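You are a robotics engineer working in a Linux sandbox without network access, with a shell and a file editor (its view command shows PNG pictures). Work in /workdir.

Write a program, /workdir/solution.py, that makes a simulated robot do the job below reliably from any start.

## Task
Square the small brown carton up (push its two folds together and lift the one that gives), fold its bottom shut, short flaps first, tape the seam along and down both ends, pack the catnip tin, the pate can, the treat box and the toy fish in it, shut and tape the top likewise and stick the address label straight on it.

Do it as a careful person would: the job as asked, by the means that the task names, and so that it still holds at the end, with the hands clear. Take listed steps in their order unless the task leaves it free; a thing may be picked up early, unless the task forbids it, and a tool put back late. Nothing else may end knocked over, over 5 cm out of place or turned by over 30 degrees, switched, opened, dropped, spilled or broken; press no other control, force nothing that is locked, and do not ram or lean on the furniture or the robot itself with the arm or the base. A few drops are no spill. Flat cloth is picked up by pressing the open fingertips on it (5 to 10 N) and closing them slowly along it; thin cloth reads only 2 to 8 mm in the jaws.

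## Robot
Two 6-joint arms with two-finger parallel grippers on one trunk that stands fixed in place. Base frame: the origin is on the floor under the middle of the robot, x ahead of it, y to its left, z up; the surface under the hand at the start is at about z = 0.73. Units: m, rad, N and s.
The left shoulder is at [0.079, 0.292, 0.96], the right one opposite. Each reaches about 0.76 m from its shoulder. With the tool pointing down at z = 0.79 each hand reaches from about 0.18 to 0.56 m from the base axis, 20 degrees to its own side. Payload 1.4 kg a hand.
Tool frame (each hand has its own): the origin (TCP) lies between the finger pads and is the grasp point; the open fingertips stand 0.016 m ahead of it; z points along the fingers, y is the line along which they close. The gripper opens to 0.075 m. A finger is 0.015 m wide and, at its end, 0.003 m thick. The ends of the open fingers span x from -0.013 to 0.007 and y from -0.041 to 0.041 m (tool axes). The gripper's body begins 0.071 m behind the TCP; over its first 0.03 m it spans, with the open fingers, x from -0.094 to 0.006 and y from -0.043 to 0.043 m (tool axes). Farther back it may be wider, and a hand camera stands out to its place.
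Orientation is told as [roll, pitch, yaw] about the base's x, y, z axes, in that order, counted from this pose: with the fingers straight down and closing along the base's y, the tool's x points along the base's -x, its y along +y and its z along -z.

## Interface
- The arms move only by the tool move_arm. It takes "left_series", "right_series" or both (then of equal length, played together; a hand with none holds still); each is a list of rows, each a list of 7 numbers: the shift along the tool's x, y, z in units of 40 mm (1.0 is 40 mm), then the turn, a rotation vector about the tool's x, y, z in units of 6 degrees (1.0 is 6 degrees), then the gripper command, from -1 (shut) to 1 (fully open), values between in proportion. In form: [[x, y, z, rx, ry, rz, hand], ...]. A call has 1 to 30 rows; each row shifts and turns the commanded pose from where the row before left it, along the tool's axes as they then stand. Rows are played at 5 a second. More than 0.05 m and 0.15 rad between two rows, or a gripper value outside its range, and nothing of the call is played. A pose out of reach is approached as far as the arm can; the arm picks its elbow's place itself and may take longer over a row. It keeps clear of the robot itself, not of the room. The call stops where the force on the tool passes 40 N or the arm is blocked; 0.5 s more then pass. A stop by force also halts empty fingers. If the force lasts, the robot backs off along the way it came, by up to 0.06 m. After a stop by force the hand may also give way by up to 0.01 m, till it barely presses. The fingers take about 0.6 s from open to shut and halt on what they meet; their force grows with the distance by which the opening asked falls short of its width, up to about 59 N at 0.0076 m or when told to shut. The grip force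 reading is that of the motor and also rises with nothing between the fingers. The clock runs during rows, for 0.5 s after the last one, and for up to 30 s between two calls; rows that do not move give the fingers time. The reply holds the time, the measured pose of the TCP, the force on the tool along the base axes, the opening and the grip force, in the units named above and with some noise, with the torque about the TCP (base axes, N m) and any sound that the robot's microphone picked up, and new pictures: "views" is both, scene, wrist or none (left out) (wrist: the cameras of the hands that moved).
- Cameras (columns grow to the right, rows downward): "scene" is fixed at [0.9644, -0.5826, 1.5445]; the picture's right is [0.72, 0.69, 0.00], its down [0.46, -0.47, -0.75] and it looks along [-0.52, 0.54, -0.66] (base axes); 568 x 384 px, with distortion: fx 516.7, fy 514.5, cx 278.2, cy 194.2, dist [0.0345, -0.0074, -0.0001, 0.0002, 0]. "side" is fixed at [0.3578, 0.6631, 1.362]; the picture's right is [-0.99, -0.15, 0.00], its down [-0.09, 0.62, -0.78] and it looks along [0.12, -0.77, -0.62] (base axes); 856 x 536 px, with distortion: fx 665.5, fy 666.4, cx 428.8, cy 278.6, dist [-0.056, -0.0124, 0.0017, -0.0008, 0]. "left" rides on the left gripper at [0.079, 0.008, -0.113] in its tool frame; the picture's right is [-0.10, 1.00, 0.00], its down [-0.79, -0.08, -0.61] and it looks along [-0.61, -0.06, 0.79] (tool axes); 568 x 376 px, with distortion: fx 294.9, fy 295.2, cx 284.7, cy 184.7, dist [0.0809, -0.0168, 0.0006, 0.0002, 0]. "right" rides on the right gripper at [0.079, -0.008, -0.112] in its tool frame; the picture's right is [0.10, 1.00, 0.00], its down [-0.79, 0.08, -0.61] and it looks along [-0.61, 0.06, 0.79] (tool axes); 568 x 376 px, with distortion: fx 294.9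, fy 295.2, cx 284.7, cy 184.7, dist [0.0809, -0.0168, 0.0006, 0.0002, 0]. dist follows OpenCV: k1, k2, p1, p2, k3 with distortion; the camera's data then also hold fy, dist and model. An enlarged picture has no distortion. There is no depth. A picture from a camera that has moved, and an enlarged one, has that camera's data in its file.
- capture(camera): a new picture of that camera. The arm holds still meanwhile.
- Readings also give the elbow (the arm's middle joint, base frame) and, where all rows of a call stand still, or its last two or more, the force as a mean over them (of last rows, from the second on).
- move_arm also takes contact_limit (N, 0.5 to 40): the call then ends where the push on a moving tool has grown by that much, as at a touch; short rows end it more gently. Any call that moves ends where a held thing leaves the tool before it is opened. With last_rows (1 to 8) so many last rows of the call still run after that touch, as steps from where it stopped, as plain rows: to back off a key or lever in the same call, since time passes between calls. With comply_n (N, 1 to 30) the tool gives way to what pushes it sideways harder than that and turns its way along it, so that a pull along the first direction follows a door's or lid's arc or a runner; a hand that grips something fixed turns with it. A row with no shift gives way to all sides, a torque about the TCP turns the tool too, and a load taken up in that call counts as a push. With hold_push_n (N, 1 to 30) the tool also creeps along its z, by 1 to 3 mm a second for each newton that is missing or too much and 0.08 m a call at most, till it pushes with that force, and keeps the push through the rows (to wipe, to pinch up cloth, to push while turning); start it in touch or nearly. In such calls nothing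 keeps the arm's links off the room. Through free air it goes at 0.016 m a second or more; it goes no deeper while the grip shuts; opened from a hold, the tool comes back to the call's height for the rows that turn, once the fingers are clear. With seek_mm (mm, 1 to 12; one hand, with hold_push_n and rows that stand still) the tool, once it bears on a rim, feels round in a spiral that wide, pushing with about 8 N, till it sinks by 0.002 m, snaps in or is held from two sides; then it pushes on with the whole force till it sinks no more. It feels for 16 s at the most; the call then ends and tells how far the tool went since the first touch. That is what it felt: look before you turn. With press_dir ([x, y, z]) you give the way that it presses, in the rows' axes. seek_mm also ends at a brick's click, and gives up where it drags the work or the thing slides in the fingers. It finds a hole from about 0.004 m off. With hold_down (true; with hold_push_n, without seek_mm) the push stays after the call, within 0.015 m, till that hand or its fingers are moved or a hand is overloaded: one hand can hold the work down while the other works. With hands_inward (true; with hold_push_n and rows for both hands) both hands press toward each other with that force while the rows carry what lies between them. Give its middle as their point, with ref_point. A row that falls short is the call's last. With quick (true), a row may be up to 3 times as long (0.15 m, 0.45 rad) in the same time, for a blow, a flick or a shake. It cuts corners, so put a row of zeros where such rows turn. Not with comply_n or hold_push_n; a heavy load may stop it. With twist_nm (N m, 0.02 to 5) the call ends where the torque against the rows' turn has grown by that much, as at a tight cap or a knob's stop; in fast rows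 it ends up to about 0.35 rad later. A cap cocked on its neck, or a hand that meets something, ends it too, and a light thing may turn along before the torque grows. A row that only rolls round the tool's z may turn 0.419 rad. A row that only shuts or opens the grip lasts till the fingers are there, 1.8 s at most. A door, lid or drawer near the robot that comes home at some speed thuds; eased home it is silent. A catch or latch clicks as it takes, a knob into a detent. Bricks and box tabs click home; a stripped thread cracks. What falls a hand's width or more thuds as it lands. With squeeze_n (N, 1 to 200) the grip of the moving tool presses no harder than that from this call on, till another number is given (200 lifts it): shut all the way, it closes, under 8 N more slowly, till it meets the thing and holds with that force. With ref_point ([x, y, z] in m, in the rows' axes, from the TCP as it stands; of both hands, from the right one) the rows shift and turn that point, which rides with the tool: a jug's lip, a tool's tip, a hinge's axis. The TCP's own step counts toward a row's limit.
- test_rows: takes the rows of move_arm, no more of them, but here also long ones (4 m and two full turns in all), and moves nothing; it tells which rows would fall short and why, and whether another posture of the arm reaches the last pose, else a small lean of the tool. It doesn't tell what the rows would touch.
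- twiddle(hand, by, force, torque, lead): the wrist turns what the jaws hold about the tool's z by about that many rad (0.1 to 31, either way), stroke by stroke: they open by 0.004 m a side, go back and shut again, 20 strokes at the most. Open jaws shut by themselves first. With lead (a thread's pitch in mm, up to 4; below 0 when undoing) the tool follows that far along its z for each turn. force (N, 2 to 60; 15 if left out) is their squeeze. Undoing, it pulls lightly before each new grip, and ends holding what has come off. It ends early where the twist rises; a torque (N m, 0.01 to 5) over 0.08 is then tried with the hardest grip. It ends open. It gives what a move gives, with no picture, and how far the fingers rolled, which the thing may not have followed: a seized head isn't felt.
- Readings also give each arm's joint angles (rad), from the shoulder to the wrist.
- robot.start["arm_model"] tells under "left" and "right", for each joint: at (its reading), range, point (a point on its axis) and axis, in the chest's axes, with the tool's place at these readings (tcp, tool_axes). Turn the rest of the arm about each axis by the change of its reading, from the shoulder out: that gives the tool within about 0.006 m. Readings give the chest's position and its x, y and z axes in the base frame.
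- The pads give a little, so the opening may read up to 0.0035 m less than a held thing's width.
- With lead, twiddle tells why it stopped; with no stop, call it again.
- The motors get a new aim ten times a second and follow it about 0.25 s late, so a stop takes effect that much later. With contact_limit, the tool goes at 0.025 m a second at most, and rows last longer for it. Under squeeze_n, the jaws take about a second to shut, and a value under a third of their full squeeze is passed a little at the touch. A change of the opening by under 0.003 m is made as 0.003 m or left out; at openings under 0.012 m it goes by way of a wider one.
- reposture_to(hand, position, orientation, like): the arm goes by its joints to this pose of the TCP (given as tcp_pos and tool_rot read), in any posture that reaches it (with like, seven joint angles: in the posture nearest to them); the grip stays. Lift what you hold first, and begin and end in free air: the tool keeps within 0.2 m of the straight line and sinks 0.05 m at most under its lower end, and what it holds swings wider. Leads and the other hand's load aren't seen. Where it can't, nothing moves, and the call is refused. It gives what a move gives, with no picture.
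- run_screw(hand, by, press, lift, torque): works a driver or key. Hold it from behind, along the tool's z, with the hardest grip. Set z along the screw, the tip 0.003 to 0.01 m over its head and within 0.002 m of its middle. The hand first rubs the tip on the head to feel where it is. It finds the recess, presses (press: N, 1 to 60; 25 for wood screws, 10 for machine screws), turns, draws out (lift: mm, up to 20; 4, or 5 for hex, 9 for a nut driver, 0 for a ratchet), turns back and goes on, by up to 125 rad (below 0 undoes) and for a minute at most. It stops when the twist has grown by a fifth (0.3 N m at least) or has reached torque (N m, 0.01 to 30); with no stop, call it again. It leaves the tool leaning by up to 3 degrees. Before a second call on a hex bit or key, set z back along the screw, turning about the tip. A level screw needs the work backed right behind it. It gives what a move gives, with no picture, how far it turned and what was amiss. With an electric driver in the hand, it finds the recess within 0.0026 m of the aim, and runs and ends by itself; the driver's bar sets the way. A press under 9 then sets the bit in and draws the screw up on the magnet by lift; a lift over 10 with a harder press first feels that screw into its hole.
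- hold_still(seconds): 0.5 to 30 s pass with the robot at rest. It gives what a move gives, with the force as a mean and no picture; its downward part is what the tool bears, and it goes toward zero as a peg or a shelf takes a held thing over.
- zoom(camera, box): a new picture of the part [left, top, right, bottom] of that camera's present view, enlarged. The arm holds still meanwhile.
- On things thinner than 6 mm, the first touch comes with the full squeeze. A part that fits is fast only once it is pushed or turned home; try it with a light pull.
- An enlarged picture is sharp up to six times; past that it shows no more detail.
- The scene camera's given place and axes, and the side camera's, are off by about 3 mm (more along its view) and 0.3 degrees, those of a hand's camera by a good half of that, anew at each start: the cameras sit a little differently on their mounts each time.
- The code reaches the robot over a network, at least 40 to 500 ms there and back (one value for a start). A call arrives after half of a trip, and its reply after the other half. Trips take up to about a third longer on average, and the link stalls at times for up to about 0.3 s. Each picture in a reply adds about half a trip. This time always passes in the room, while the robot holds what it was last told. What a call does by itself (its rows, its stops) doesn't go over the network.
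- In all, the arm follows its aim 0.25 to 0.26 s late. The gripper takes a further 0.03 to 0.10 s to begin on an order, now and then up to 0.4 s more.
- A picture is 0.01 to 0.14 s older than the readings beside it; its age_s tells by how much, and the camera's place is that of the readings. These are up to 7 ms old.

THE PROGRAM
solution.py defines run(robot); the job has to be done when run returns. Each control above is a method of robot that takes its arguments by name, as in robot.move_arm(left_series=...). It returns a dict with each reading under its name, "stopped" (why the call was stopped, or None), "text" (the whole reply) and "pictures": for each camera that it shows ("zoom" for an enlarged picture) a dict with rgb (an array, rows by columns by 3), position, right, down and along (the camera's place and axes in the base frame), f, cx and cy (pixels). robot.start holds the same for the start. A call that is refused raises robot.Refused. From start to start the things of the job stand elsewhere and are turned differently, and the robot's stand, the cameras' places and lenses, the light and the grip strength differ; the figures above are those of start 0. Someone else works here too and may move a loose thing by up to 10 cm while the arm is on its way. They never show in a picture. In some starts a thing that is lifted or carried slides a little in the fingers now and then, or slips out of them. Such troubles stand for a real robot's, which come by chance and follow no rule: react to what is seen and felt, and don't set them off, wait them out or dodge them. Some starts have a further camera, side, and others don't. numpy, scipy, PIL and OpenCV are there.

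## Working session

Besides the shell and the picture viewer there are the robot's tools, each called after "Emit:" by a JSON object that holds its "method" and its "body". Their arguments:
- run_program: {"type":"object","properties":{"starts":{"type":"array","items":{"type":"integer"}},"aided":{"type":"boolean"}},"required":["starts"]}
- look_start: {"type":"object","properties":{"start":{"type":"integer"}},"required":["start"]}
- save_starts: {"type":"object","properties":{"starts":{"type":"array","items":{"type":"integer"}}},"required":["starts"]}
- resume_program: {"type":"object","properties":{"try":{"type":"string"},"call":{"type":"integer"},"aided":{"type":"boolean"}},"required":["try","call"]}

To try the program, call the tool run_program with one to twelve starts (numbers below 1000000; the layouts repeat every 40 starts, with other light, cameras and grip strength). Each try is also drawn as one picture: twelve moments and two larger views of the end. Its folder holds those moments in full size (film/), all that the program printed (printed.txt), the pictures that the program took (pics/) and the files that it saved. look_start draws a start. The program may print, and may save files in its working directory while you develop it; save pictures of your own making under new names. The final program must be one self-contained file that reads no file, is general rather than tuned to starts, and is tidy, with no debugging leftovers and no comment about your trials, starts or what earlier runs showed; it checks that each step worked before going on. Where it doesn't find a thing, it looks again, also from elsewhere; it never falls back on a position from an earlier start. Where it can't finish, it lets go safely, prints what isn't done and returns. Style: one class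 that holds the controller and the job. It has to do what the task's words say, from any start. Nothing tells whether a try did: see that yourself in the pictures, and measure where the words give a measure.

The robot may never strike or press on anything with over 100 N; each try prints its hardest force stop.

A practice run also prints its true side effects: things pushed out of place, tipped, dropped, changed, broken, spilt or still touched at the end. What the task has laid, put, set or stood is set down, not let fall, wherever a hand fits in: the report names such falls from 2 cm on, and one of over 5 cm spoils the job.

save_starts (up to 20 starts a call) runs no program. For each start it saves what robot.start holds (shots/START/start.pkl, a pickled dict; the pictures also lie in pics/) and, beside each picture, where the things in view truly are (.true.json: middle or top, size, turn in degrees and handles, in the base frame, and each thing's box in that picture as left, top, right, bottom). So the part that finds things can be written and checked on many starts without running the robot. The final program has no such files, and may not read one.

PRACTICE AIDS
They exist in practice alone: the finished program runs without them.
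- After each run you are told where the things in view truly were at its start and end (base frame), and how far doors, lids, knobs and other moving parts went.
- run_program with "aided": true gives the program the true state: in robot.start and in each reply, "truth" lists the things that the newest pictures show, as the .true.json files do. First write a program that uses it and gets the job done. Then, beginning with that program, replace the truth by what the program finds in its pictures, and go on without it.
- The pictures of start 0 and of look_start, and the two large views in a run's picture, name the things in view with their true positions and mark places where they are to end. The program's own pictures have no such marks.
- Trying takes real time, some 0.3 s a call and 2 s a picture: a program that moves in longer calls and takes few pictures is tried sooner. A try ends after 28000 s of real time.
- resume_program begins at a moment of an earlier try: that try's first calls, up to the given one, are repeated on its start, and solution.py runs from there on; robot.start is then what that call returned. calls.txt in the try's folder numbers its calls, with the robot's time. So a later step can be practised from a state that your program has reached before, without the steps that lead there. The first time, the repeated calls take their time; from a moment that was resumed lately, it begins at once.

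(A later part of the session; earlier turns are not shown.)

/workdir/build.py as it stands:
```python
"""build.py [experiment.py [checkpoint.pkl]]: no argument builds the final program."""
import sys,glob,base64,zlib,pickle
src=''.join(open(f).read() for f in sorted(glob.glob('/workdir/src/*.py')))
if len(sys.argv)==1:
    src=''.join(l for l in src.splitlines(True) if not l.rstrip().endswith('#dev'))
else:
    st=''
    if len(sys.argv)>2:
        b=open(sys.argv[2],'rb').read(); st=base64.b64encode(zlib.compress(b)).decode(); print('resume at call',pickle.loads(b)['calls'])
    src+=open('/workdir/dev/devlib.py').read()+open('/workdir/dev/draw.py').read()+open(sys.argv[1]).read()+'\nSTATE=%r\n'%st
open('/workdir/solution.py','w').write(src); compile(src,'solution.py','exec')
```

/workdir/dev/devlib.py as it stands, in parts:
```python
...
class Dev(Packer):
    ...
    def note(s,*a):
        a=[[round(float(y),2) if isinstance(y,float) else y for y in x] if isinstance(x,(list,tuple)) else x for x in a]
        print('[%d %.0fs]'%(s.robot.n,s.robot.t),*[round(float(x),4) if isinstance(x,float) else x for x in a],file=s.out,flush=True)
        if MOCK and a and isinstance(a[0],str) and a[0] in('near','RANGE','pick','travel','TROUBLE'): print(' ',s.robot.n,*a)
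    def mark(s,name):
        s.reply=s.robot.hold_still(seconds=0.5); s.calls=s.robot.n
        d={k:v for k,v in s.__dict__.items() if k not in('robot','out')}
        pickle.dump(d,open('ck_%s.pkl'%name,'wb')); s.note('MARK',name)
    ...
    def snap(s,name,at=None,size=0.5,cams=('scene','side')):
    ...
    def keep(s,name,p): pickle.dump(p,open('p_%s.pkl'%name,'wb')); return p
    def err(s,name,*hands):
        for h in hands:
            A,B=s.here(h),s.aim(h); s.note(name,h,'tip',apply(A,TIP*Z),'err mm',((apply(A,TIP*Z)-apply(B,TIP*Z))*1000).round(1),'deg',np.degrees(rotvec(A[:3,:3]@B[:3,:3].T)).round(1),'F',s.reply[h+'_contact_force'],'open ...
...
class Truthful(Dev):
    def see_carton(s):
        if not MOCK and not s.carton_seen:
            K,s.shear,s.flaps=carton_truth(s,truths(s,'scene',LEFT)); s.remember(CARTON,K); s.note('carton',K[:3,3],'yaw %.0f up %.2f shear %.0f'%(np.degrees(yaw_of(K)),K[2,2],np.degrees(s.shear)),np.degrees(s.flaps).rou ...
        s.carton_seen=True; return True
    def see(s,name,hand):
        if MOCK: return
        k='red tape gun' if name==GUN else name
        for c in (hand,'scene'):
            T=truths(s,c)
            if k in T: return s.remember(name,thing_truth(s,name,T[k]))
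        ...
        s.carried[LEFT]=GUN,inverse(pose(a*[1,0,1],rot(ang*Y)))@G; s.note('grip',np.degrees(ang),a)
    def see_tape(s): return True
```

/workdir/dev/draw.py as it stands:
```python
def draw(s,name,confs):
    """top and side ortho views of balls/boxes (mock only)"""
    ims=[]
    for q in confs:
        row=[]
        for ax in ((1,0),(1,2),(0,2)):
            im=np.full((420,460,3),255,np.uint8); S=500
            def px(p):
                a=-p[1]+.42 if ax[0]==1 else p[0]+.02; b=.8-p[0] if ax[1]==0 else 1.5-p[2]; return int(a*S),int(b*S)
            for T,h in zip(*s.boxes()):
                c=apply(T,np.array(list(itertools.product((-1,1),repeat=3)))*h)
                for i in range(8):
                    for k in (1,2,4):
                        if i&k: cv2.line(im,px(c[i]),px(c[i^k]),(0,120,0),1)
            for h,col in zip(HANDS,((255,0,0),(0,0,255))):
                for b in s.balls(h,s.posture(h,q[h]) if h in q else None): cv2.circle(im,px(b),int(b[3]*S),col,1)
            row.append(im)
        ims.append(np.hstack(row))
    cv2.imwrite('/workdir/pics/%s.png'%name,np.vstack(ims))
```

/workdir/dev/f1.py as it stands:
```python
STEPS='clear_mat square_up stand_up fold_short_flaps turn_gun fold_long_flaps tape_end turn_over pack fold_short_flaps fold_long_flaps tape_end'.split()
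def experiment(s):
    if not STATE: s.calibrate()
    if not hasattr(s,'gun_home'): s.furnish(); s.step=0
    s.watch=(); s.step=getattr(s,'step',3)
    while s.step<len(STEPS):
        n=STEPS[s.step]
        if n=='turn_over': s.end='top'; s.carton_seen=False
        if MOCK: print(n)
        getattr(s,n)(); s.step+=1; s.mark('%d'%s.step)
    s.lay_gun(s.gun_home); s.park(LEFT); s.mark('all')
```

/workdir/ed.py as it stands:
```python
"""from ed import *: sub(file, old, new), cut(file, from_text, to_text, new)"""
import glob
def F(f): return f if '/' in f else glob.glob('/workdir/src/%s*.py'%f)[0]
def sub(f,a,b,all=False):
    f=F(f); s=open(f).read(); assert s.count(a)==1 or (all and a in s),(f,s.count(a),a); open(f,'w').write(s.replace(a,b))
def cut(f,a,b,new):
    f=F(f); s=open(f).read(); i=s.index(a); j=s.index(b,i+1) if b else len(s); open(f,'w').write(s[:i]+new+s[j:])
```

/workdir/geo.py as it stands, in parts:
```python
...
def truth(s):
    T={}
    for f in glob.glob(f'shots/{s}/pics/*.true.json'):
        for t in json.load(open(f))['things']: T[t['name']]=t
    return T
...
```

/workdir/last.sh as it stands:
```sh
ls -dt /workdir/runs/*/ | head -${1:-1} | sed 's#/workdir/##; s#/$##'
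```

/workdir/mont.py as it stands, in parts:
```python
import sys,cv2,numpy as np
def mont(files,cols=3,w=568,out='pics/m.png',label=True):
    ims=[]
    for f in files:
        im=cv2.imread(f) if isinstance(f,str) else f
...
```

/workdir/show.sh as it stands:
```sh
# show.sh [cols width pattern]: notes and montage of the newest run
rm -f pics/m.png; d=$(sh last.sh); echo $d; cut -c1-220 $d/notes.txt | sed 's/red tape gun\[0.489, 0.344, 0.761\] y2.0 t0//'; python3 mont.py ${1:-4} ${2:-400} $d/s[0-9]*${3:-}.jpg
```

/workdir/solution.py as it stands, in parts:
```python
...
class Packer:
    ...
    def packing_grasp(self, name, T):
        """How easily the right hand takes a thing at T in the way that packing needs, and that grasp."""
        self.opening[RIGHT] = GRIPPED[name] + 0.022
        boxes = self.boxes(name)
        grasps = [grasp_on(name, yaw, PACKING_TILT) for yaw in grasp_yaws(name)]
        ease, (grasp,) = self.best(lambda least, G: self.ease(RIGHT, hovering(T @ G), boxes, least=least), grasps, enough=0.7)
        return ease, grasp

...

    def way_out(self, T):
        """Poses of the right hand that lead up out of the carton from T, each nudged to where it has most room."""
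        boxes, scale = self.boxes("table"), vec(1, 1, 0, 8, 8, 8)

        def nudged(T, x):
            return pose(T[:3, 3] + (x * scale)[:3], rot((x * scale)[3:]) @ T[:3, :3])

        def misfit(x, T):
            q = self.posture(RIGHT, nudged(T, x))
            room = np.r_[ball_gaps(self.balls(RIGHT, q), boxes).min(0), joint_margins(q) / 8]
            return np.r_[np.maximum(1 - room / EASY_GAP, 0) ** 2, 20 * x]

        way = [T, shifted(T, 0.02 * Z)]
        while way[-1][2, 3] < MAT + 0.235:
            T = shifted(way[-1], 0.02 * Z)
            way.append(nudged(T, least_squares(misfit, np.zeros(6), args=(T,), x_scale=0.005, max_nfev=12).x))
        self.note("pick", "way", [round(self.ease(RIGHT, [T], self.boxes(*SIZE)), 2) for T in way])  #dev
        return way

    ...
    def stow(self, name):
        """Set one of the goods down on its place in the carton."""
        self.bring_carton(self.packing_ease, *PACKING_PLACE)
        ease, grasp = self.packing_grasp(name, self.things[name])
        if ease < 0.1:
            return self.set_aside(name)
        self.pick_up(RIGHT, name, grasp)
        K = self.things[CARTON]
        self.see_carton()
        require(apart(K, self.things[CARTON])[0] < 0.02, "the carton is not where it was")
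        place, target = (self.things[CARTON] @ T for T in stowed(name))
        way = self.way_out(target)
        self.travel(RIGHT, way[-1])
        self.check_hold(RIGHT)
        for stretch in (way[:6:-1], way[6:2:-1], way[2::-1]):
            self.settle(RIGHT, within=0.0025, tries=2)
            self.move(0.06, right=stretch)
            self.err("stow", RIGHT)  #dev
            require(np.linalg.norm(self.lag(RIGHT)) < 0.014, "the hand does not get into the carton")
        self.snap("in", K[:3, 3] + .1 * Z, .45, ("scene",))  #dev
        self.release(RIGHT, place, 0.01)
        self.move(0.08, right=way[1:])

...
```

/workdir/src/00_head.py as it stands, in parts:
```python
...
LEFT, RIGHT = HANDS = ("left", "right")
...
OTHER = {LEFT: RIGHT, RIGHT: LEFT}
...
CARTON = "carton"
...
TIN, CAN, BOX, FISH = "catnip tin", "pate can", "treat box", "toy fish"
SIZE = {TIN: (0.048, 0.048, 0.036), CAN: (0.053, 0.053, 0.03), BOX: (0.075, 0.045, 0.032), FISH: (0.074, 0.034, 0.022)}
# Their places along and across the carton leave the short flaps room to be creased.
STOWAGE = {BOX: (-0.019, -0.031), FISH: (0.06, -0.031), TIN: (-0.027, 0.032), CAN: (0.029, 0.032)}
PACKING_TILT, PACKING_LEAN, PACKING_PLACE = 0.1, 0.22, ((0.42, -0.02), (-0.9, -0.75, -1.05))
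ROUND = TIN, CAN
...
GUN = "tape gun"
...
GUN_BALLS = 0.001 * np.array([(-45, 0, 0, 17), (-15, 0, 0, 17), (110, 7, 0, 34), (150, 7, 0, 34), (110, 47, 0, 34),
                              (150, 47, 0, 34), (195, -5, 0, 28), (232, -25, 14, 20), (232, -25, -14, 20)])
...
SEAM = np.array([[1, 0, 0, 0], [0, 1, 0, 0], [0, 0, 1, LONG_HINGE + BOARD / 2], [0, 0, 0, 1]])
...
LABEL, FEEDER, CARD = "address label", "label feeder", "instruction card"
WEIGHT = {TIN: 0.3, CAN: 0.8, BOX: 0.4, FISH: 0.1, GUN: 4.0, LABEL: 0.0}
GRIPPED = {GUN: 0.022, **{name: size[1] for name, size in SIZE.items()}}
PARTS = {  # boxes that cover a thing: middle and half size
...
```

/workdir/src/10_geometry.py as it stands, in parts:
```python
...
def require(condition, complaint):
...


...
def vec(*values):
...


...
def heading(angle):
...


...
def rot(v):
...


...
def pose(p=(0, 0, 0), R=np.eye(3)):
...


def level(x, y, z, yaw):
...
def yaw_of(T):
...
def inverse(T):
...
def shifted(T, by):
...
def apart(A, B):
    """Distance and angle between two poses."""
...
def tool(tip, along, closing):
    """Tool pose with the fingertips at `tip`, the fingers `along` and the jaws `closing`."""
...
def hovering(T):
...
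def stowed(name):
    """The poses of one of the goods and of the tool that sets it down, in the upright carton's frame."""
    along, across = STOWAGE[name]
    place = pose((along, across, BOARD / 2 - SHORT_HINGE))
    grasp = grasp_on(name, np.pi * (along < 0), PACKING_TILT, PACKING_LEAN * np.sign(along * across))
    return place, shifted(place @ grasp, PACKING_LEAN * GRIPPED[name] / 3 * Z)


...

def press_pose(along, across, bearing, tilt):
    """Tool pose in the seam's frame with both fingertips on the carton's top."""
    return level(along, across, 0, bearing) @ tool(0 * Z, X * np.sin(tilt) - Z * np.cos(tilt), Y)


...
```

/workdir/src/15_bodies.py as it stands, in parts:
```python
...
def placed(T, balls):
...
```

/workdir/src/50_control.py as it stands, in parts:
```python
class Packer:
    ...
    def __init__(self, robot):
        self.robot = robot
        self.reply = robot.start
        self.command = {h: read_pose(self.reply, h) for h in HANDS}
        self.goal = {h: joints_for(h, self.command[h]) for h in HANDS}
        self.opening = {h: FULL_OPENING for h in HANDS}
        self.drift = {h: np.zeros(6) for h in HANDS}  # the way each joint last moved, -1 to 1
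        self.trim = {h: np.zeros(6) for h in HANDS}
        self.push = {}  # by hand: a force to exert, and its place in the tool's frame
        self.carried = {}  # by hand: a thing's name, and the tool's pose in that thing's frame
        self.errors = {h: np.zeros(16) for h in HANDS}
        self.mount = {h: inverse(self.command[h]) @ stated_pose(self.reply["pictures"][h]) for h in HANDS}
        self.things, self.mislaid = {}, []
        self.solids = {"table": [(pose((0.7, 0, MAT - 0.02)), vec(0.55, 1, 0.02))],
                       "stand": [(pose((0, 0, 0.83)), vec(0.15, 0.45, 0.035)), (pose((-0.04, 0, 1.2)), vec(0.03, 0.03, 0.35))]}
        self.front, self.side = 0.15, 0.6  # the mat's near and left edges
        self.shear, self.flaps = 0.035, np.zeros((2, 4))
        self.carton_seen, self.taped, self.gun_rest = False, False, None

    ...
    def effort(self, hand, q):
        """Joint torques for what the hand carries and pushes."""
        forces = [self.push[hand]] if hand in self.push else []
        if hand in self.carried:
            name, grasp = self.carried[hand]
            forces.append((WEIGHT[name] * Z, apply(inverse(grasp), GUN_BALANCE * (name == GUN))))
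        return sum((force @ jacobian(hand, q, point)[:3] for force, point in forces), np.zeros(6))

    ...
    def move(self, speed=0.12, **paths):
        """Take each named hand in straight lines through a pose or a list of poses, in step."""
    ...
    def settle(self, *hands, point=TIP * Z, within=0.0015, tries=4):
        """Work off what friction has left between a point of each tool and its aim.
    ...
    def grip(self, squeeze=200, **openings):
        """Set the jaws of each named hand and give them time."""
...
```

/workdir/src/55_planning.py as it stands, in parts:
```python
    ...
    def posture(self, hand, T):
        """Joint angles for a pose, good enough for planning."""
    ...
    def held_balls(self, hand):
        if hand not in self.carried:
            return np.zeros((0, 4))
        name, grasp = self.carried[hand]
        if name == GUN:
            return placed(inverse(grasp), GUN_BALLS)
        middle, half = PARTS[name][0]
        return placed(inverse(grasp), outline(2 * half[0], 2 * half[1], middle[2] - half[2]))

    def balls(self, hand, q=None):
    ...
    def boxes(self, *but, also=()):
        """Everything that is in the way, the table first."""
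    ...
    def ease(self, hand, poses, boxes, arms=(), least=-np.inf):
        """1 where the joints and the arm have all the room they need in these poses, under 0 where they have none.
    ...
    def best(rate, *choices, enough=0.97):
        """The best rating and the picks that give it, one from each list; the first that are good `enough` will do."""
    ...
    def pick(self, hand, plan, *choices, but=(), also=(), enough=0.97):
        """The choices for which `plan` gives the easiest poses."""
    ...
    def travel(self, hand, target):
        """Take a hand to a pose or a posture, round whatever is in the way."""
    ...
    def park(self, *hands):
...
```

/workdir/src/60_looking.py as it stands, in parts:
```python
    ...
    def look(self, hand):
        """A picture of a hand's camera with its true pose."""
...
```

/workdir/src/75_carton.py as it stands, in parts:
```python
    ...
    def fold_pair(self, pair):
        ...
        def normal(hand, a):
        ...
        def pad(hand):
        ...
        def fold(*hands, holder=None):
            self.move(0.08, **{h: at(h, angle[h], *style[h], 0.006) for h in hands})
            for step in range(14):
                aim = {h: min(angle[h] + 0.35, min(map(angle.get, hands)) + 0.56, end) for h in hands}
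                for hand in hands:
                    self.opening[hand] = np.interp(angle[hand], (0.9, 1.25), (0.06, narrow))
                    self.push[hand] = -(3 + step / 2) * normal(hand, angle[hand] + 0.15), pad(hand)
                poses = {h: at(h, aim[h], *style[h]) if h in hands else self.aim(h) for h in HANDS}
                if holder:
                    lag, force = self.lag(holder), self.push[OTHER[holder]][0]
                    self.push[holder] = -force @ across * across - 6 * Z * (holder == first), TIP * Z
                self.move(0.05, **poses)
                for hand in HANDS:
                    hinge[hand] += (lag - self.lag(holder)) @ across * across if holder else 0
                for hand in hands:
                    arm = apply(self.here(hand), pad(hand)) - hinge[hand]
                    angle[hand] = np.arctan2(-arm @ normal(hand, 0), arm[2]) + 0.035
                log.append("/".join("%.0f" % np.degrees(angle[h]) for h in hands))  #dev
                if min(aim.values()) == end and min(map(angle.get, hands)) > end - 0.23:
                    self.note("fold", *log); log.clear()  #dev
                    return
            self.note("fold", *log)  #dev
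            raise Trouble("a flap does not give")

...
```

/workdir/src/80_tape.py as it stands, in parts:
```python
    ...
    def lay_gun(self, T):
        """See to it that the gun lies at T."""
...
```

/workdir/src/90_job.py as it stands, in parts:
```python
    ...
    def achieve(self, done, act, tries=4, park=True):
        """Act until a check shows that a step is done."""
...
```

View /workdir/pics/m.png

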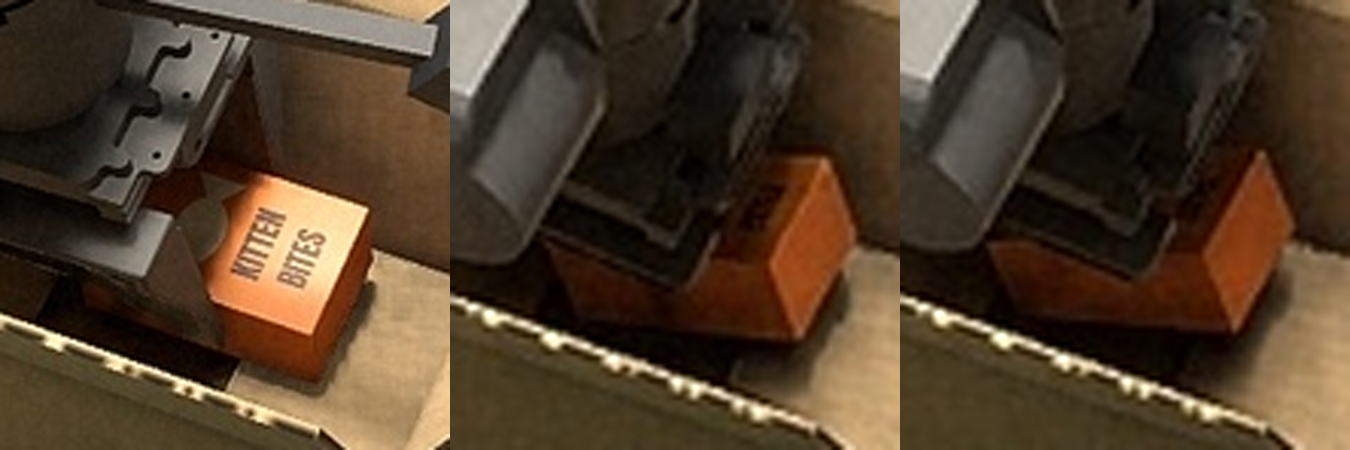

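```bash
cd /workdir && python3 - <<'E'
from ed import *
cut('00','# Their places along','ROUND =','''# Their places along and across the carton leave the short flaps room to be creased. Then come the way that each
# slides up to its neighbour, and the tool's tilt.
STOWAGE = {FISH: (0.058, -0.031, 0, 0.3), BOX: (-0.016, -0.031, 0.013, 0.15),
           TIN: (-0.025, 0.032, 0.003, 0.15), CAN: (0.028, 0.032, -0.011, 0.15)}
PACKING_LEAN, PACKING_PLACE = 0.22, ((0.42, -0.02), (-0.9, -0.75, -1.05))
''')
sub('10','along, across = STOWAGE[name]','along, across, _, tilt = STOWAGE[name]')
sub('10','PACKING_TILT,','tilt,')
sub('70','PACKING_TILT) for yaw','STOWAGE[name][3]) for yaw')
sub('70','def way_out(self, T):','def way_out(self, T, slide):')
sub('70','way = [T, shifted(T, 0.02 * Z)]','way = [T, shifted(T, 0.003 * Z - slide), shifted(T, 0.02 * Z - slide)]')
sub('70','way = self.way_out(target)','way = self.way_out(target, STOWAGE[name][2] * K[:3, 0])')
sub('70','(way[:6:-1], way[6:2:-1], way[2::-1])','(way[:7:-1], way[7:3:-1], way[3::-1])')
sub('75','-(3 + step / 2) *','-(3.5 + 0.8 * step) *')
sub('75','''                    self.push[hand] = -(3.5 + 0.8 * step) * normal(hand, angle[hand] + 0.15), pad(hand)
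''','''                    self.push[hand] = -min(3.5 + step, 7 if angle[hand] > 0.7 else 12) * normal(hand, angle[hand] + 0.15), pad(hand)
''')
sub('75','for step in range(14):','for step in range(18):')
sub('10','''def press_pose(''','''def label_grasp(skew, pitch, flip):
    """Tool pose in the label's frame that pinches its free end, or a corner there if the fingers are skewed."""
    tip = vec(-0.045, -0.026 * np.clip(skew / 0.6, -1, 1), 0)
    return tool(tip, heading(skew) * np.cos(pitch) - Z * np.sin(pitch), flip * Z) @ pose(0.002 * X)


def press_pose(''')
open('/workdir/dev/g1.py','w').write('''def experiment(s):
    s.watch=('address label','label feeder'); L=s.things[LABEL]; c=L[:3,3]; s.opening={h:.025 for h in HANDS}; s.park(*HANDS)
    def plan(pitch,skew,flip):
        T=L@label_grasp(skew,pitch,flip); return [T@pose(-.04*Z),T,shifted(T,.06*Z)]
    for h in HANDS:
        for p in (0,.15,.3,.45): print(h,p,[[round(float(s.ease(h,plan(p,k,f),s.boxes(LABEL))),1) for k in (-1.4,-1,-.6,-.3,0,.3,.6,1,1.4)] for f in (1,-1)])
    a,b,u=plan(*s.pick(RIGHT,plan,(0,.15,.3),(0,.3,-.3,.6,-.6),(1,-1),but=(LABEL,),enough=.3))
    s.travel(RIGHT,a); s.settle(RIGHT); s.snap('pre',c,.3); s.keep('pre',s.look(RIGHT)); s.move(.05,right=b); s.settle(RIGHT); s.grip(right=0); s.err('pinch',RIGHT); s.snap('pinch',c,.3)
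    s.move(.03,right=shifted(b,.015*Z)); s.snap('lift',c,.3); s.err('lift',RIGHT)
    s.move(.03,right=u); s.snap('up',c+.04*Z,.3); s.err('up',RIGHT); s.keep('up',s.look(RIGHT)); s.note(s.robot.truth['address label'])
    s.move(.05,right=shifted(u,.1*Y)); s.snap('side',c+.04*Z+.1*Y,.3); s.mark('lab')
    s.grip(right=.02); s.snap('open',c+.04*Z+.1*Y,.3)
''')
E
python3 build.py dev/g1.py runs/058_start40/ck_1.pkl && python3 mock.py
```

```text
resume at call 99
left 0 [[0.3, 0.3, 0.5, -0.2, -5.7, -11.1, -35.6, -45.6, -53.5], [-0.0, 0.3, 0.3, 0.3, 0.5, -5.0, -25.7, -36.3, -46.2]]
left 0.15 [[0.4, 0.5, 0.6, 0.6, -5.4, -13.5, -32.5, -44.0, -52.1], [0.0, 0.6, 0.6, 0.7, 0.6, -5.9, -23.1, -34.8, -44.9]]
left 0.3 [[0.4, 0.5, 0.6, 0.4, -5.7, -14.6, -29.5, -41.9, -50.1], [0.1, 0.6, 0.7, 0.7, -0.2, -6.4, -20.4, -32.9, -43.0]]
left 0.45 [[0.4, 0.6, 0.7, -1.8, -6.2, -15.1, -27.5, -39.5, -47.6], [0.1, 0.6, 0.7, 0.7, -1.0, -6.9, -18.5, -30.7, -40.6]]
right 0 [[-8.5, -4.3, -1.2, -2.2, -2.5, -1.9, -0.8, 0.2, -9.2], [-12.9, -8.4, 0.3, -1.1, -2.2, -2.6, -2.1, -0.7, -6.9]]
right 0.15 [[-6.9, -4.2, 0.6, -0.7, -1.3, -0.5, 0.6, 0.6, -5.7], [-11.1, 0.4, 0.6, 0.6, -0.8, -1.3, -0.4, -0.7, -2.1]]
right 0.3 [[-5.3, -4.8, -0.3, 0.7, 0.4, 0.7, 0.7, 0.6, -4.4], [-9.1, 0.6, 0.7, 0.7, 0.7, 0.4, 0.6, -2.1, -3.4]]
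right 0.45 [[-3.9, -5.4, -1.1, 0.7, 0.7, 0.7, 0.7, 0.6, -3.4], [-7.4, 0.6, 0.7, 0.7, 0.7, 0.7, 0.5, -2.7, -4.3]]
  101 pick right 0.59 [0.15, -0.3, -1]
  107 near {'right address label': 1}
  108 near {'right address label': -3}
  111 near {'right address label': 2}
mock ok 26 calls 28 s
```

Emit:
{"method": "resume_program", "body": {"try": "058_start40", "call": 99, "aided": true}}

```text
start 40: the program ran to its end; ended at 216 s after 34 calls; force stops 0; side effects: kitten label is still touched; picture: runs/060_start40/film.png
truly, at the start (base frame, m): small brown carton middle [0.46, 0.14, 0.734], turned -90.0 degrees; catnip tin middle [0.368, -0.196, 0.75], turned 91.0 degrees; small brown carton inside top [0.415, 0.14, 0.81], turned -90.0 degrees; pate can middle [0.418, -0.288, 0.747], turned -147.0 degrees; treat box middle [0.448, -0.195, 0.748], turned -87.0 degrees; toy fish middle [0.657, -0.101, 0.743], turned -46.0 degrees; address label middle [0.59, -0.24, 0.807], turned -90.0 degrees; small brown carton left bottom flap middle [0.375, 0.17, 0.74], turned to 0.0 degrees (shut 90.0, open 0.0); small brown carton front bottom flap middle [0.371, 0.14, 0.734], turned to 0.0 degrees (shut 90.0, open 0.0); small brown carton left wall middle [0.46, 0.17, 0.74], turned to 2.0 degrees (shut 90.0, open 0.0); small brown carton back bottom flap middle [0.371, -0.01, 0.743], turned to 0.0 degrees (shut 90.0, open 0.0); small brown carton right bottom flap middle [0.375, -0.04, 0.736], turned to -0.0 degrees (shut 90.0, open 0.0); small brown carton back wall middle [0.46, -0.01, 0.743], turned to 178.0 degrees (shut 90.0, open 0.0); small brown carton left top flap middle [0.545, 0.17, 0.74], turned to 0.0 degrees (shut 90.0, open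 0.0); small brown carton front top flap middle [0.549, 0.14, 0.734], turned to 0.0 degrees (shut 90.0, open 0.0); small brown carton right wall middle [0.46, -0.04, 0.736], turned to 2.0 degrees (shut 90.0, open 0.0)
truly, at the end (base frame, m): small brown carton middle [0.46, 0.14, 0.734], turned -90.0 degrees; catnip tin middle [0.331, -0.459, 0.748], turned 90.0 degrees; small brown carton inside top [0.415, 0.14, 0.81], turned -90.0 degrees; pate can middle [0.422, -0.457, 0.745], turned -145.0 degrees; treat box middle [0.334, -0.364, 0.746], turned -87.0 degrees; toy fish middle [0.325, -0.568, 0.741], turned -103.0 degrees; address label middle [0.587, -0.139, 0.84], turned -90.0 degrees; small brown carton right top flap middle [0.545, -0.04, 0.736], turned to -0.0 degrees (shut 90.0, open 0.0); small brown carton right wall middle [0.46, -0.04, 0.736], turned to 2.0 degrees (shut 90.0, open 0.0); small brown carton back top flap middle [0.549, -0.01, 0.743], turned to 0.0 degrees (shut 90.0, open 0.0); label feeder middle [0.616, -0.24, 0.769], turned -90.0 degrees; small brown carton back wall middle [0.46, -0.01, 0.743], turned to 178.0 degrees (shut 90.0, open 0.0); small brown carton back bottom flap middle [0.371, -0.01, 0.743], turned to 0.0 degrees (shut 90.0, open 0.0); small brown carton front top flap middle [0.549, 0.14, 0.734], turned to 0.0 degrees (shut 90.0, open 0.0); small brown carton left top flap middle [0.545, 0.17, 0.74], turned to 0.0 degrees (shut 90.0, open 0.0); small brown carton left wall middle [0.46, 0.17, 0.74], turned to 2.0 degrees (shut 90.0, open 0.0)
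truly, parts that move: small brown carton left bottom flap turns from 90 (shut) to 0 (open) degrees: 0 at the start, 0 to 0 on the way, 0 at the end; small brown carton front bottom flap turns from 90 (shut) to 0 (open) degrees: 0 at the start, 0 to 0 on the way, 0 at the end; small brown carton left wall turns from 90 (shut) to 0 (open) degrees: 2 at the start, 2 to 2 on the way, 2 at the end; small brown carton back bottom flap turns from 90 (shut) to 0 (open) degrees: 0 at the start, 0 to 0 on the way, 0 at the end; small brown carton right bottom flap turns from 90 (shut) to 0 (open) degrees: -0 at the start, -0 to -0 on the way, -0 at the end; small brown carton back wall turns from 90 (shut) to 0 (open) degrees: 178 at the start, 178 to 178 on the way, 178 at the end; small brown carton left top flap turns from 90 (shut) to 0 (open) degrees: 0 at the start, 0 to 0 on the way, 0 at the end; small brown carton front top flap turns from 90 (shut) to 0 (open) degrees: 0 at the start, 0 to 0 on the way, 0 at the end
left 0 [[0.3, 0.3, 0.5, -0.2, -5.7, -11.1, -35.6, -45.6, -53.5], [-0.0, 0.3, 0.3, 0.3, 0.5, -5.0, -25.7, -36.3, -46.2]]
left 0.15 [[0.4, 0.5, 0.6, 0.6, -5.4, -13.5, -32.5, -44.0, -52.1], [0.0, 0.6, 0.6, 0.7, 0.6, -5.9, -23.1, -34.8, -44.9]]
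left 0.3 [[0.4, 0.5, 0.6, 0.4, -5.7, -14.6, -29.5, -41.9, -50.1], [0.1, 0.6, 0.7, 0.7, -0.2, -6.4, -20.4, -32.9, -43.0]]
left 0.45 [[0.4, 0.6, 0.7, -1.8, -6.2, -15.1, -27.5, -39.5, -47.6], [0.1, 0.6, 0.7, 0.7, -1.0, -6.9, -18.5, -30.7, -40.6]]
right 0 [[-8.5, -4.3, -1.2, -2.2, -2.5, -1.9, -0.8, 0.2, -9.2], [-12.9, -8.4, 0.3, -1.1, -2.2, -2.6, -2.1, -0.7, -6.9]]
right 0.15 [[-6.9, -4.2, 0.6, -0.7, -1.3, -0.5, 0.6, 0.6, -5.7], [-11.1, 0.4, 0.6, 0.6, -0.8, -1.3, -0.4, -0.7, -2.1]]
right 0.3 [[-5.3, -4.8, -0.3, 0.7, 0.4, 0.7, 0.7, 0.6, -4.4], [-9.1, 0.6, 0.7, 0.7, 0.7, 0.4, 0.6, -2.1, -3.4]]
right 0.45 [[-3.9, -5.4, -1.1, 0.7, 0.7, 0.7, 0.7, 0.6, -3.4], [-7.4, 0.6, 0.7, 0.7, 0.7, 0.7, 0.5, -2.7, -4.3]]
```

```bash
cd /workdir; sh show.sh 4 400 | sed 's/[a-z][a-z]=-\?[0-9]* \?//g'
```

```text
runs/060_start40
[101 183s] pick right 0.59 [0.15, -0.3, -1]
[110 195s] SNAP pre address label[0.59, -0.24, 0.807] y-90.0 t0 label feeder[0.616, -0.24, 0.769] y-90.0 t0 
[117 204s] pinch right tip [ 0.537 -0.233  0.809] err mm [-1.3 -0.   2.4] deg [-0.8 -0.2 -0.1] F [1.1, 0.8, 0.5] open 0.0002
[119 204s] SNAP pinch address label[0.59, -0.24, 0.81] y-90.0 t1 label feeder[0.616, -0.24, 0.769] y-90.0 t0 
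[122 205s] SNAP lift address label[0.59, -0.24, 0.818] y-90.0 t12 label feeder[0.616, -0.24, 0.769] y-90.0 t0 
[122 205s] lift right tip [ 0.538 -0.233  0.825] err mm [ 0.1 -0.1  2.8] deg [-0.8 -0.4 -0.3] F [1.5, 0.8, -2.5] open 0.0002
[125 208s] SNAP up address label[0.587, -0.24, 0.851] y-90.0 t25 label feeder[0.616, -0.24, 0.769] y-90.0 t0 
[125 208s] up right tip [ 0.538 -0.233  0.869] err mm [0.  0.2 2.3] deg [-0.7 -0.7 -0.3] F [2.0, 0.7, -2.5] open 0.0002
[126 210s] {'name': 'address label', 'centre': [0.587, -0.24, 0.851], 'size': [0.076, 0.114, 0.0], 'yaw': -90.0, 'tilt': 25, 'foot_top_z': [0.83, 0.872], 'call': 126}
[129 213s] SNAP side address label[0.588, -0.14, 0.85] y-90.0 t25 label feeder[0.616, -0.24, 0.769] y-90.0 t0 
[130 214s] MARK lab
[133 216s] SNAP open address label[0.587, -0.139, 0.84] y-90.0 t24 label feeder[0.616, -0.24, 0.769] y-90.0 t0 
```

View /workdir/pics/m.png

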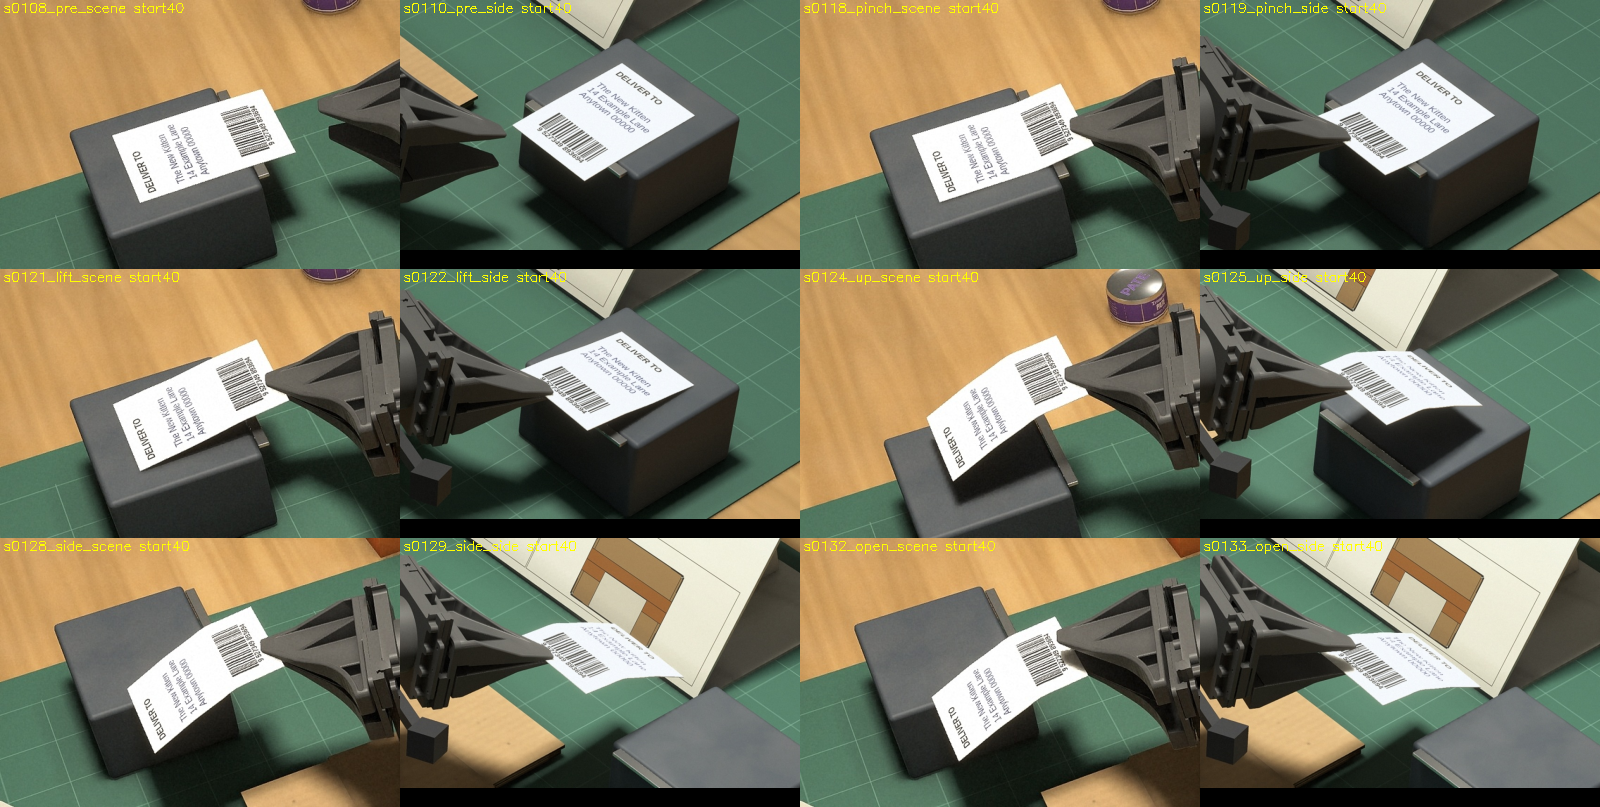

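```bash
cd /workdir; cat > src/85_label.py <<'E'

    # ------------------------------------------------------------ the label

    def laying_plan(self, hand, skew, flip):
        """How easily a hand lays the label on a long flap, its place there and the tool's pitch."""
        boxes = self.boxes(LABEL, *SIZE)
        places = [self.things[CARTON] @ SEAM @ level(0, side * LABEL_ASIDE, 0, yaw) for side in (-1, 1) for yaw in (0, np.pi)]

        def rate(least, pitch, place):
            return self.ease(hand, hovering(shifted(place @ label_grasp(skew, pitch, flip), 0.015 * Z)), boxes, least=least)

        return self.best(rate, (0.45, 0.6), places, enough=0.6)

    def take_label(self):
        """Pinch the end of the label that overhangs the feeder, and lift it off."""
        label, boxes = self.things[LABEL], self.boxes(LABEL)

        def plan(pitch, skew, flip):
            T = self.things[LABEL] @ label_grasp(skew, pitch, flip)
            return [shifted(T, -0.04 * heading(yaw_of(label) + skew)), T, shifted(T, 0.09 * Z)]

        def rate(least, pitch, skew, flip, hand):
            self.opening[hand] = 0.035
            ease = self.ease(hand, plan(pitch, skew, flip), boxes, least=least)
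            self.opening[hand] = 0.0
            return ease if ease <= least else min(ease, self.laying_plan(hand, skew, flip)[0])

        ease, (*picks, hand) = self.best(rate, (0.15, 0.3, 0.45, 0.6), (0, 0.3, -0.3, 0.6, -0.6, 0.9, -0.9), (1, -1),
                                         (RIGHT, LEFT), enough=0.5)
        self.note("pick", "label", round(ease, 2), picks, hand)  #dev
        require(ease > 0, "no arm can take the label")
        self.opening[hand] = 0.035
        self.travel(hand, plan(*picks)[0])
        self.see(LABEL, hand)
        distance, angle = apart(label, self.things[LABEL])
        require(distance < 0.012 and angle < 0.2, "the label is not where it was")
        before, on, above = plan(*picks)
        self.move(**{hand: before})
        self.settle(hand, within=0.003)
        self.move(0.05, **{hand: on})
        self.settle(hand, tries=2)
        self.grip(**{hand: 0.0})
        self.carried[hand], self.label_hold = (LABEL, label_grasp(picks[1], 0, picks[2])), (hand, *picks[1:])
        del self.solids[LABEL]
        self.move(0.05, **{hand: above})

    def lay_label(self):
        """Lay the label down from its far end, hold it while the finger is drawn from under it, and press it on."""
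        if not self.carried:
            self.take_label()
        hand, skew, flip = self.label_hold
        helper = OTHER[hand]
        self.opening[helper] = 0.0
        _, (pitch, place) = self.laying_plan(hand, skew, flip)
        laid = place @ label_grasp(skew, pitch, flip)
        arc = [shifted(laid, 0.1 * place[:3, :3] @ vec(1 - np.cos(slope), 0, np.sin(slope))) for slope in np.linspace(pitch + 0.15, 0, 5)]

        def dabs(spots, *style):
            return [shifted(place @ press_pose(*spot, *style), up * Z) for spot in spots for up in (0.015, -0.008, 0.015)]

        arm, boxes = self.balls(hand, self.posture(hand, laid)), self.boxes(CARTON, *SIZE)
        ease, style = self.best(lambda least, tilt, bearing: self.ease(helper, dabs([(0.04, 0), (-0.012, 0)], bearing, tilt), boxes, [arm], least),
                                (0.3, 0.5, 0.7), np.arange(0, 6, 0.4), enough=0.7)
        self.note("pick", "lay", round(ease, 2), pitch, place[:3, 3], style)  #dev
        self.travel(hand, shifted(arc[0], 0.03 * Z))
        self.settle(hand)
        self.snap("hang", place[:3, 3], .3)  #dev
        self.move(0.04, **{hand: arc})
        self.snap("laid", place[:3, 3], .3); self.err("laid", hand)  #dev
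        holding = dabs([(0.043, 0), (0.015, 0), (-0.012, 0)], *style[::-1])
        self.travel(helper, shifted(holding[0], 0.03 * Z))
        self.move(0.05, **{helper: holding[:-1]})
        self.snap("held", place[:3, 3], .3); self.err("held", *HANDS)  #dev
        del self.carried[hand]
        self.opening[hand] = 0.014
        self.move(0.015, **{hand: [shifted(laid, 0.005 * Z), shifted(laid, 0.003 * Z - 0.035 * place[:3, 0])]})
        self.snap("out", place[:3, 3], .3); self.err("out", hand)  #dev
        self.move(**{hand: shifted(laid, 0.05 * Z - 0.05 * place[:3, 0])})
        self.things[LABEL] = place
        self.park(hand)
        self.move(0.06, **{helper: holding[-1:] + dabs(itertools.product((-0.04, -0.014, 0.014, 0.043), (-0.02, 0.02)), *style[::-1])})

    def stick_label(self):
        self.achieve(lambda: self.see_carton() and self.see_label(), self.lay_label)
E
python3 - <<'E'
from ed import *
sub('10','''    tip = vec(-0.045, -0.026 * np.clip(skew / 0.6, -1, 1), 0)
    return tool(tip, heading(skew) * np.cos(pitch) - Z * np.sin(pitch), flip * Z) @ pose(0.002 * X)
''','''    tip = vec(-0.017, -0.026 * np.clip(skew / 0.6, -1, 1), 0)
    return pose(-0.028 * X, rot(pitch * Y)) @ tool(tip, heading(skew), flip * Z) @ pose(0.002 * X)
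''')
sub('00','GRIPPED = {GUN: 0.022,','''LABEL_ASIDE = 0.033
HELD_BALLS = {GUN: GUN_BALLS, LABEL: np.array([(x, y, -0.01 - x / 3, 0.02) for x in (0, 0.04) for y in (-0.02, 0.02)])}
GRIPPED = {GUN: 0.022, LABEL: 0.0,''')
sub('55','''        if name == GUN:
            return placed(inverse(grasp), GUN_BALLS)''','''        if name in HELD_BALLS:
            return placed(inverse(grasp), HELD_BALLS[name])''')
sub('90','            if hand in self.carried:\n','            if hand in self.carried and self.carried[hand][0] != LABEL:\n')
sub('50','self.carton_seen, self.taped, self.gun_rest = False, False, None','self.carton_seen, self.taped, self.gun_rest, self.label_hold = False, False, None, None')
sub('/workdir/dev/devlib.py','    def see_tape(s): return True','    def see_tape(s): return True\n    def see_label(s): return s.things[LABEL][2,3]>.82')
sub('/workdir/dev/f1.py',"fold_long_flaps tape_end'.split()","fold_long_flaps tape_end gun_back stick_label'.split()\nDev.gun_back=lambda s:(s.lay_gun(s.gun_home),s.park(LEFT))")
sub('/workdir/dev/f1.py',"    s.lay_gun(s.gun_home); s.park(LEFT); s.mark('all')","    s.watch=('address label','','red tape gun'); s.snap('done',s.things[CARTON][:3,3],.4)")
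E
python3 build.py dev/f1.py runs/059_start40/ck_8.pkl && python3 mock.py | tail -n +8
```

```text
resume at call 380
  403 pick right 1 [-0.35]
  415 pick place 0.81 [ 0.409 -0.04 ] -0.9 now 0.81
  421 pick way [-0.27, -0.19, 0.12, 0.77, 0.85, 0.88, 0.73, 0.65, 0.63, 0.62, 0.62, 0.61, 0.61]
  431 pick place 0.81 [ 0.409 -0.04 ] -0.9 now 0.81
  436 pick way [-0.06, 0.09, 0.64, 0.86, 0.81, 0.67, 0.64, 0.63, 0.62, 0.61, 0.61, 0.61]
  446 pick place 0.81 [ 0.409 -0.04 ] -0.9 now 0.81
  452 pick way [0.0, 0.15, 0.26, 0.48, 0.73, 0.81, 1, 1, 1, 1, 1, 1]
  462 pick place 0.81 [ 0.409 -0.04 ] -0.9 now 0.81
  468 pick way [-0.05, -0.04, 0.15, 0.65, 0.78, 0.84, 1, 1, 1, 1, 1, 1, 1]
fold_short_flaps
  479 pick place 1 [0.409 0.   ] 1.5707963267948966 now 1
  479 pick shift 1 [1, 0, 'right', 6, 1]
  486 pick left 1 [0.35, 0.15]
  486 pick right 1 [0.35, 0.15]
  487 pick left 1 [0.15]
  514 pick place 1 [0.409 0.   ] 1.5707963267948966 now 1
  514 pick left 1 [0.3, 0.1]
  514 pick right 1 [0.3, 0.1]
fold_long_flaps
  527 pick place 0.82 [0.409 0.04 ] 0.4 now -4.83
  527 pick shift 1 [1, 1, 'right', 6, 1]
  533 travel right room -0.0029431561763149892
  535 pick left 1 [0.75, 0.15]
  535 pick right 0.61 [0.75, 0.15]
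  536 pick left 1 [0.15]
tape_end
  564 pick place 0.82 [0.409 0.04 ] 0.4 now 0.82
  571 pick tape 0.82 [0.06, 0, 1.1, 0.95] [0, -0.06, 1.3, 0.95]
gun_back
stick_label
  626 pick label 0.64 [0.15, -0.3, 1] left
  630 near {'left label feeder': -35}
  631 pick lay 0.19 0.6 [0.422 0.01  0.837] [0.3, 0.8]
  638 near {'arms': -3}
  639 near {'arms': -5}
  645 near {'arms': -6}
  646 travel left room -0.017530696791922755
  646 near {'arms': 2}
mock ok 275 calls 641 s
```

```bash
cd /workdir && python3 - <<'E'
from ed import *
sub('85','(0.3, 0.5, 0.7), np.arange(0, 6, 0.4)','(0.3, 0.5, 0.7, 0.9), np.arange(0, 6.2, 0.2)')
sub('85','0.05 * Z - 0.05 * place[:3, 0]','0.06 * Z - 0.08 * place[:3, 0]')
sub('85','''        def dabs(spots, *style):
            return [shifted(place @ press_pose(*spot, *style), up * Z)''','''        def dabs(spots, tilt, bearing, roll):
            return [shifted(place @ press_pose(*spot, bearing, tilt) @ level(0, 0, 0, roll), up * Z)''')
sub('85','lambda least, tilt, bearing: self.ease(helper, dabs([(0.04, 0), (-0.012, 0)], bearing, tilt)','lambda least, *p: self.ease(helper, dabs([(0.04, 0), (-0.012, 0)], *p)')
sub('85','np.arange(0, 6.2, 0.2), enough','np.arange(0, 6.2, 0.3), (0, 0.8, -0.8), enough')
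sub('85','*style[::-1]','*style',True)
E
python3 build.py dev/f1.py runs/059_start40/ck_8.pkl && python3 mock.py | tail -n 6
```

```text
resume at call 380
  638 near {'arms': -1}
  639 near {'arms': -2}
  645 near {'arms': -9}
  646 travel left room -0.010353861197023563
  646 near {'arms': -4}
mock ok 274 calls 639 s
```

Emit:
{"method": "resume_program", "body": {"try": "059_start40", "call": 380, "aided": true}}

```text
start 40: the program ran to its end; ended at 740 s after 12 calls; force stops 0; side effects: none; picture: runs/061_start40/film.png
truly, at the start (base frame, m): small brown carton middle [0.46, 0.14, 0.734], turned -90.0 degrees; catnip tin middle [0.368, -0.196, 0.75], turned 91.0 degrees; small brown carton inside top [0.415, 0.14, 0.81], turned -90.0 degrees; pate can middle [0.418, -0.288, 0.747], turned -147.0 degrees; treat box middle [0.448, -0.195, 0.748], turned -87.0 degrees; toy fish middle [0.657, -0.101, 0.743], turned -46.0 degrees; address label middle [0.59, -0.24, 0.807], turned -90.0 degrees; small brown carton left bottom flap middle [0.375, 0.17, 0.74], turned to 0.0 degrees (shut 90.0, open 0.0); small brown carton front bottom flap middle [0.371, 0.14, 0.734], turned to 0.0 degrees (shut 90.0, open 0.0); small brown carton left wall middle [0.46, 0.17, 0.74], turned to 2.0 degrees (shut 90.0, open 0.0); small brown carton back bottom flap middle [0.371, -0.01, 0.743], turned to 0.0 degrees (shut 90.0, open 0.0); small brown carton right bottom flap middle [0.375, -0.04, 0.736], turned to -0.0 degrees (shut 90.0, open 0.0); small brown carton back wall middle [0.46, -0.01, 0.743], turned to 178.0 degrees (shut 90.0, open 0.0); small brown carton left top flap middle [0.545, 0.17, 0.74], turned to 0.0 degrees (shut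 90.0, open 0.0); small brown carton front top flap middle [0.549, 0.14, 0.734], turned to 0.0 degrees (shut 90.0, open 0.0); small brown carton right wall middle [0.46, -0.04, 0.736], turned to 2.0 degrees (shut 90.0, open 0.0)
truly, at the end (base frame, m): small brown carton middle [0.511, 0.082, 0.858], turned -180.0 degrees; catnip tin middle [0.331, -0.459, 0.748], turned 90.0 degrees; pate can middle [0.422, -0.457, 0.745], turned -145.0 degrees; treat box middle [0.334, -0.364, 0.746], turned -87.0 degrees; toy fish middle [0.325, -0.568, 0.741], turned -103.0 degrees; address label middle [0.59, -0.24, 0.807], turned -90.0 degrees; small brown carton front bottom flap middle [0.511, 0.055, 0.937], turned to 44.1 degrees (shut 90.0, open 0.0); small brown carton right bottom flap middle [0.442, 0.004, 0.903], turned to 94.0 degrees (shut 90.0, open 0.0); red tape gun middle [0.351, 0.382, 0.761], turned -86.0 degrees; small brown carton back bottom flap middle [0.51, -0.041, 0.932], turned to 53.2 degrees (shut 90.0, open 0.0); small brown carton right wall middle [0.403, 0.004, 0.858], turned to 89.3 degrees (shut 90.0, open 0.0); small brown carton back wall middle [0.51, -0.072, 0.858], turned to 90.7 degrees (shut 90.0, open 0.0); small brown carton left bottom flap middle [0.579, 0.006, 0.901], turned to 96.3 degrees (shut 90.0, open 0.0); small brown carton front top flap middle [0.511, 0.081, 0.77], turned to 0.8 degrees (shut 90.0, open 0.0); small brown carton right top flap middle [0.403, 0.005, 0.774], turned to 0.0 degrees (shut 90.0, open 0.0)
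truly, parts that move: small brown carton left bottom flap turns from 90 (shut) to 0 (open) degrees: 0 at the start, 0 to 160.4 on the way, 96.3 at the end; small brown carton front bottom flap turns from 90 (shut) to 0 (open) degrees: 0 at the start, -1.9 to 90.5 on the way, 44.1 at the end; small brown carton left wall turns from 90 (shut) to 0 (open) degrees: 2 at the start, 2 to 92.4 on the way, 89.3 at the end; small brown carton back bottom flap turns from 90 (shut) to 0 (open) degrees: 0 at the start, -2.3 to 90.5 on the way, 53.2 at the end; small brown carton right bottom flap turns from 90 (shut) to 0 (open) degrees: -0 at the start, -0 to 156.3 on the way, 94 at the end; small brown carton back wall turns from 90 (shut) to 0 (open) degrees: 178 at the start, 87.6 to 178 on the way, 90.7 at the end; small brown carton left top flap turns from 90 (shut) to 0 (open) degrees: 0 at the start, 0 to 1.4 on the way, 1.3 at the end; small brown carton front top flap turns from 90 (shut) to 0 (open) degrees: 0 at the start, 0 to 4.7 on the way, 0.8 at the end
```

```bash
cd /workdir; sh show.sh 4 400 | grep -vE " roll |pick (left|right|place)|spread"
```

```text
runs/061_start40
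[380 0s] pick shift 1 [1, 0.3, 'left', 6, 1]
[383 729s] TROUBLE the flap is not between the fingers require < pinch < shift_carton < achieve
[384 729s] SNAP trouble bb=53 bt=0 bw=91 fb=44 ft=1 lb=96 rb=94 rt=0 rw=89
[388 738s] carton [0.504 0.001 0.858] yaw -180 up -1.00 shear 91 [ 0  0  1  0 90 90 90 90]
[388 738s] pick shift -4.51 [1, 1, 'left', 6, -1]
[388 738s] TROUBLE no arm can move the carton require < shift_carton < achieve
[389 738s] SNAP trouble bb=53 bw=91 fb=44 ft=1 lb=96 rb=94 rt=0 rw=89
[389 738s] end left tip [0.325 0.26  1.085] err mm [ 0.3  0.7 -2. ] deg [-0.1  0.2  0.3] F [1.5, -0.1, 0.7] open 0.012
[389 738s] end right tip [ 0.322 -0.268  1.117] err mm [ 0.4 -3.  -1. ] deg [-0.4 -0.1 -0.1] F [0.2, 1.0, 2.4] open 0.0746
[392 738s] SNAP end bb=53 bw=91 fb=44 ft=1 lb=96 rb=94 rt=0 rw=89
```

```bash
cd /workdir; python3 mont.py 4 400 $(for i in 1 3 7 8 10 15 21 26 30 33 35 39; do ls shots/$i/pics/*scene.png; done)
```

```text
(no output)
```

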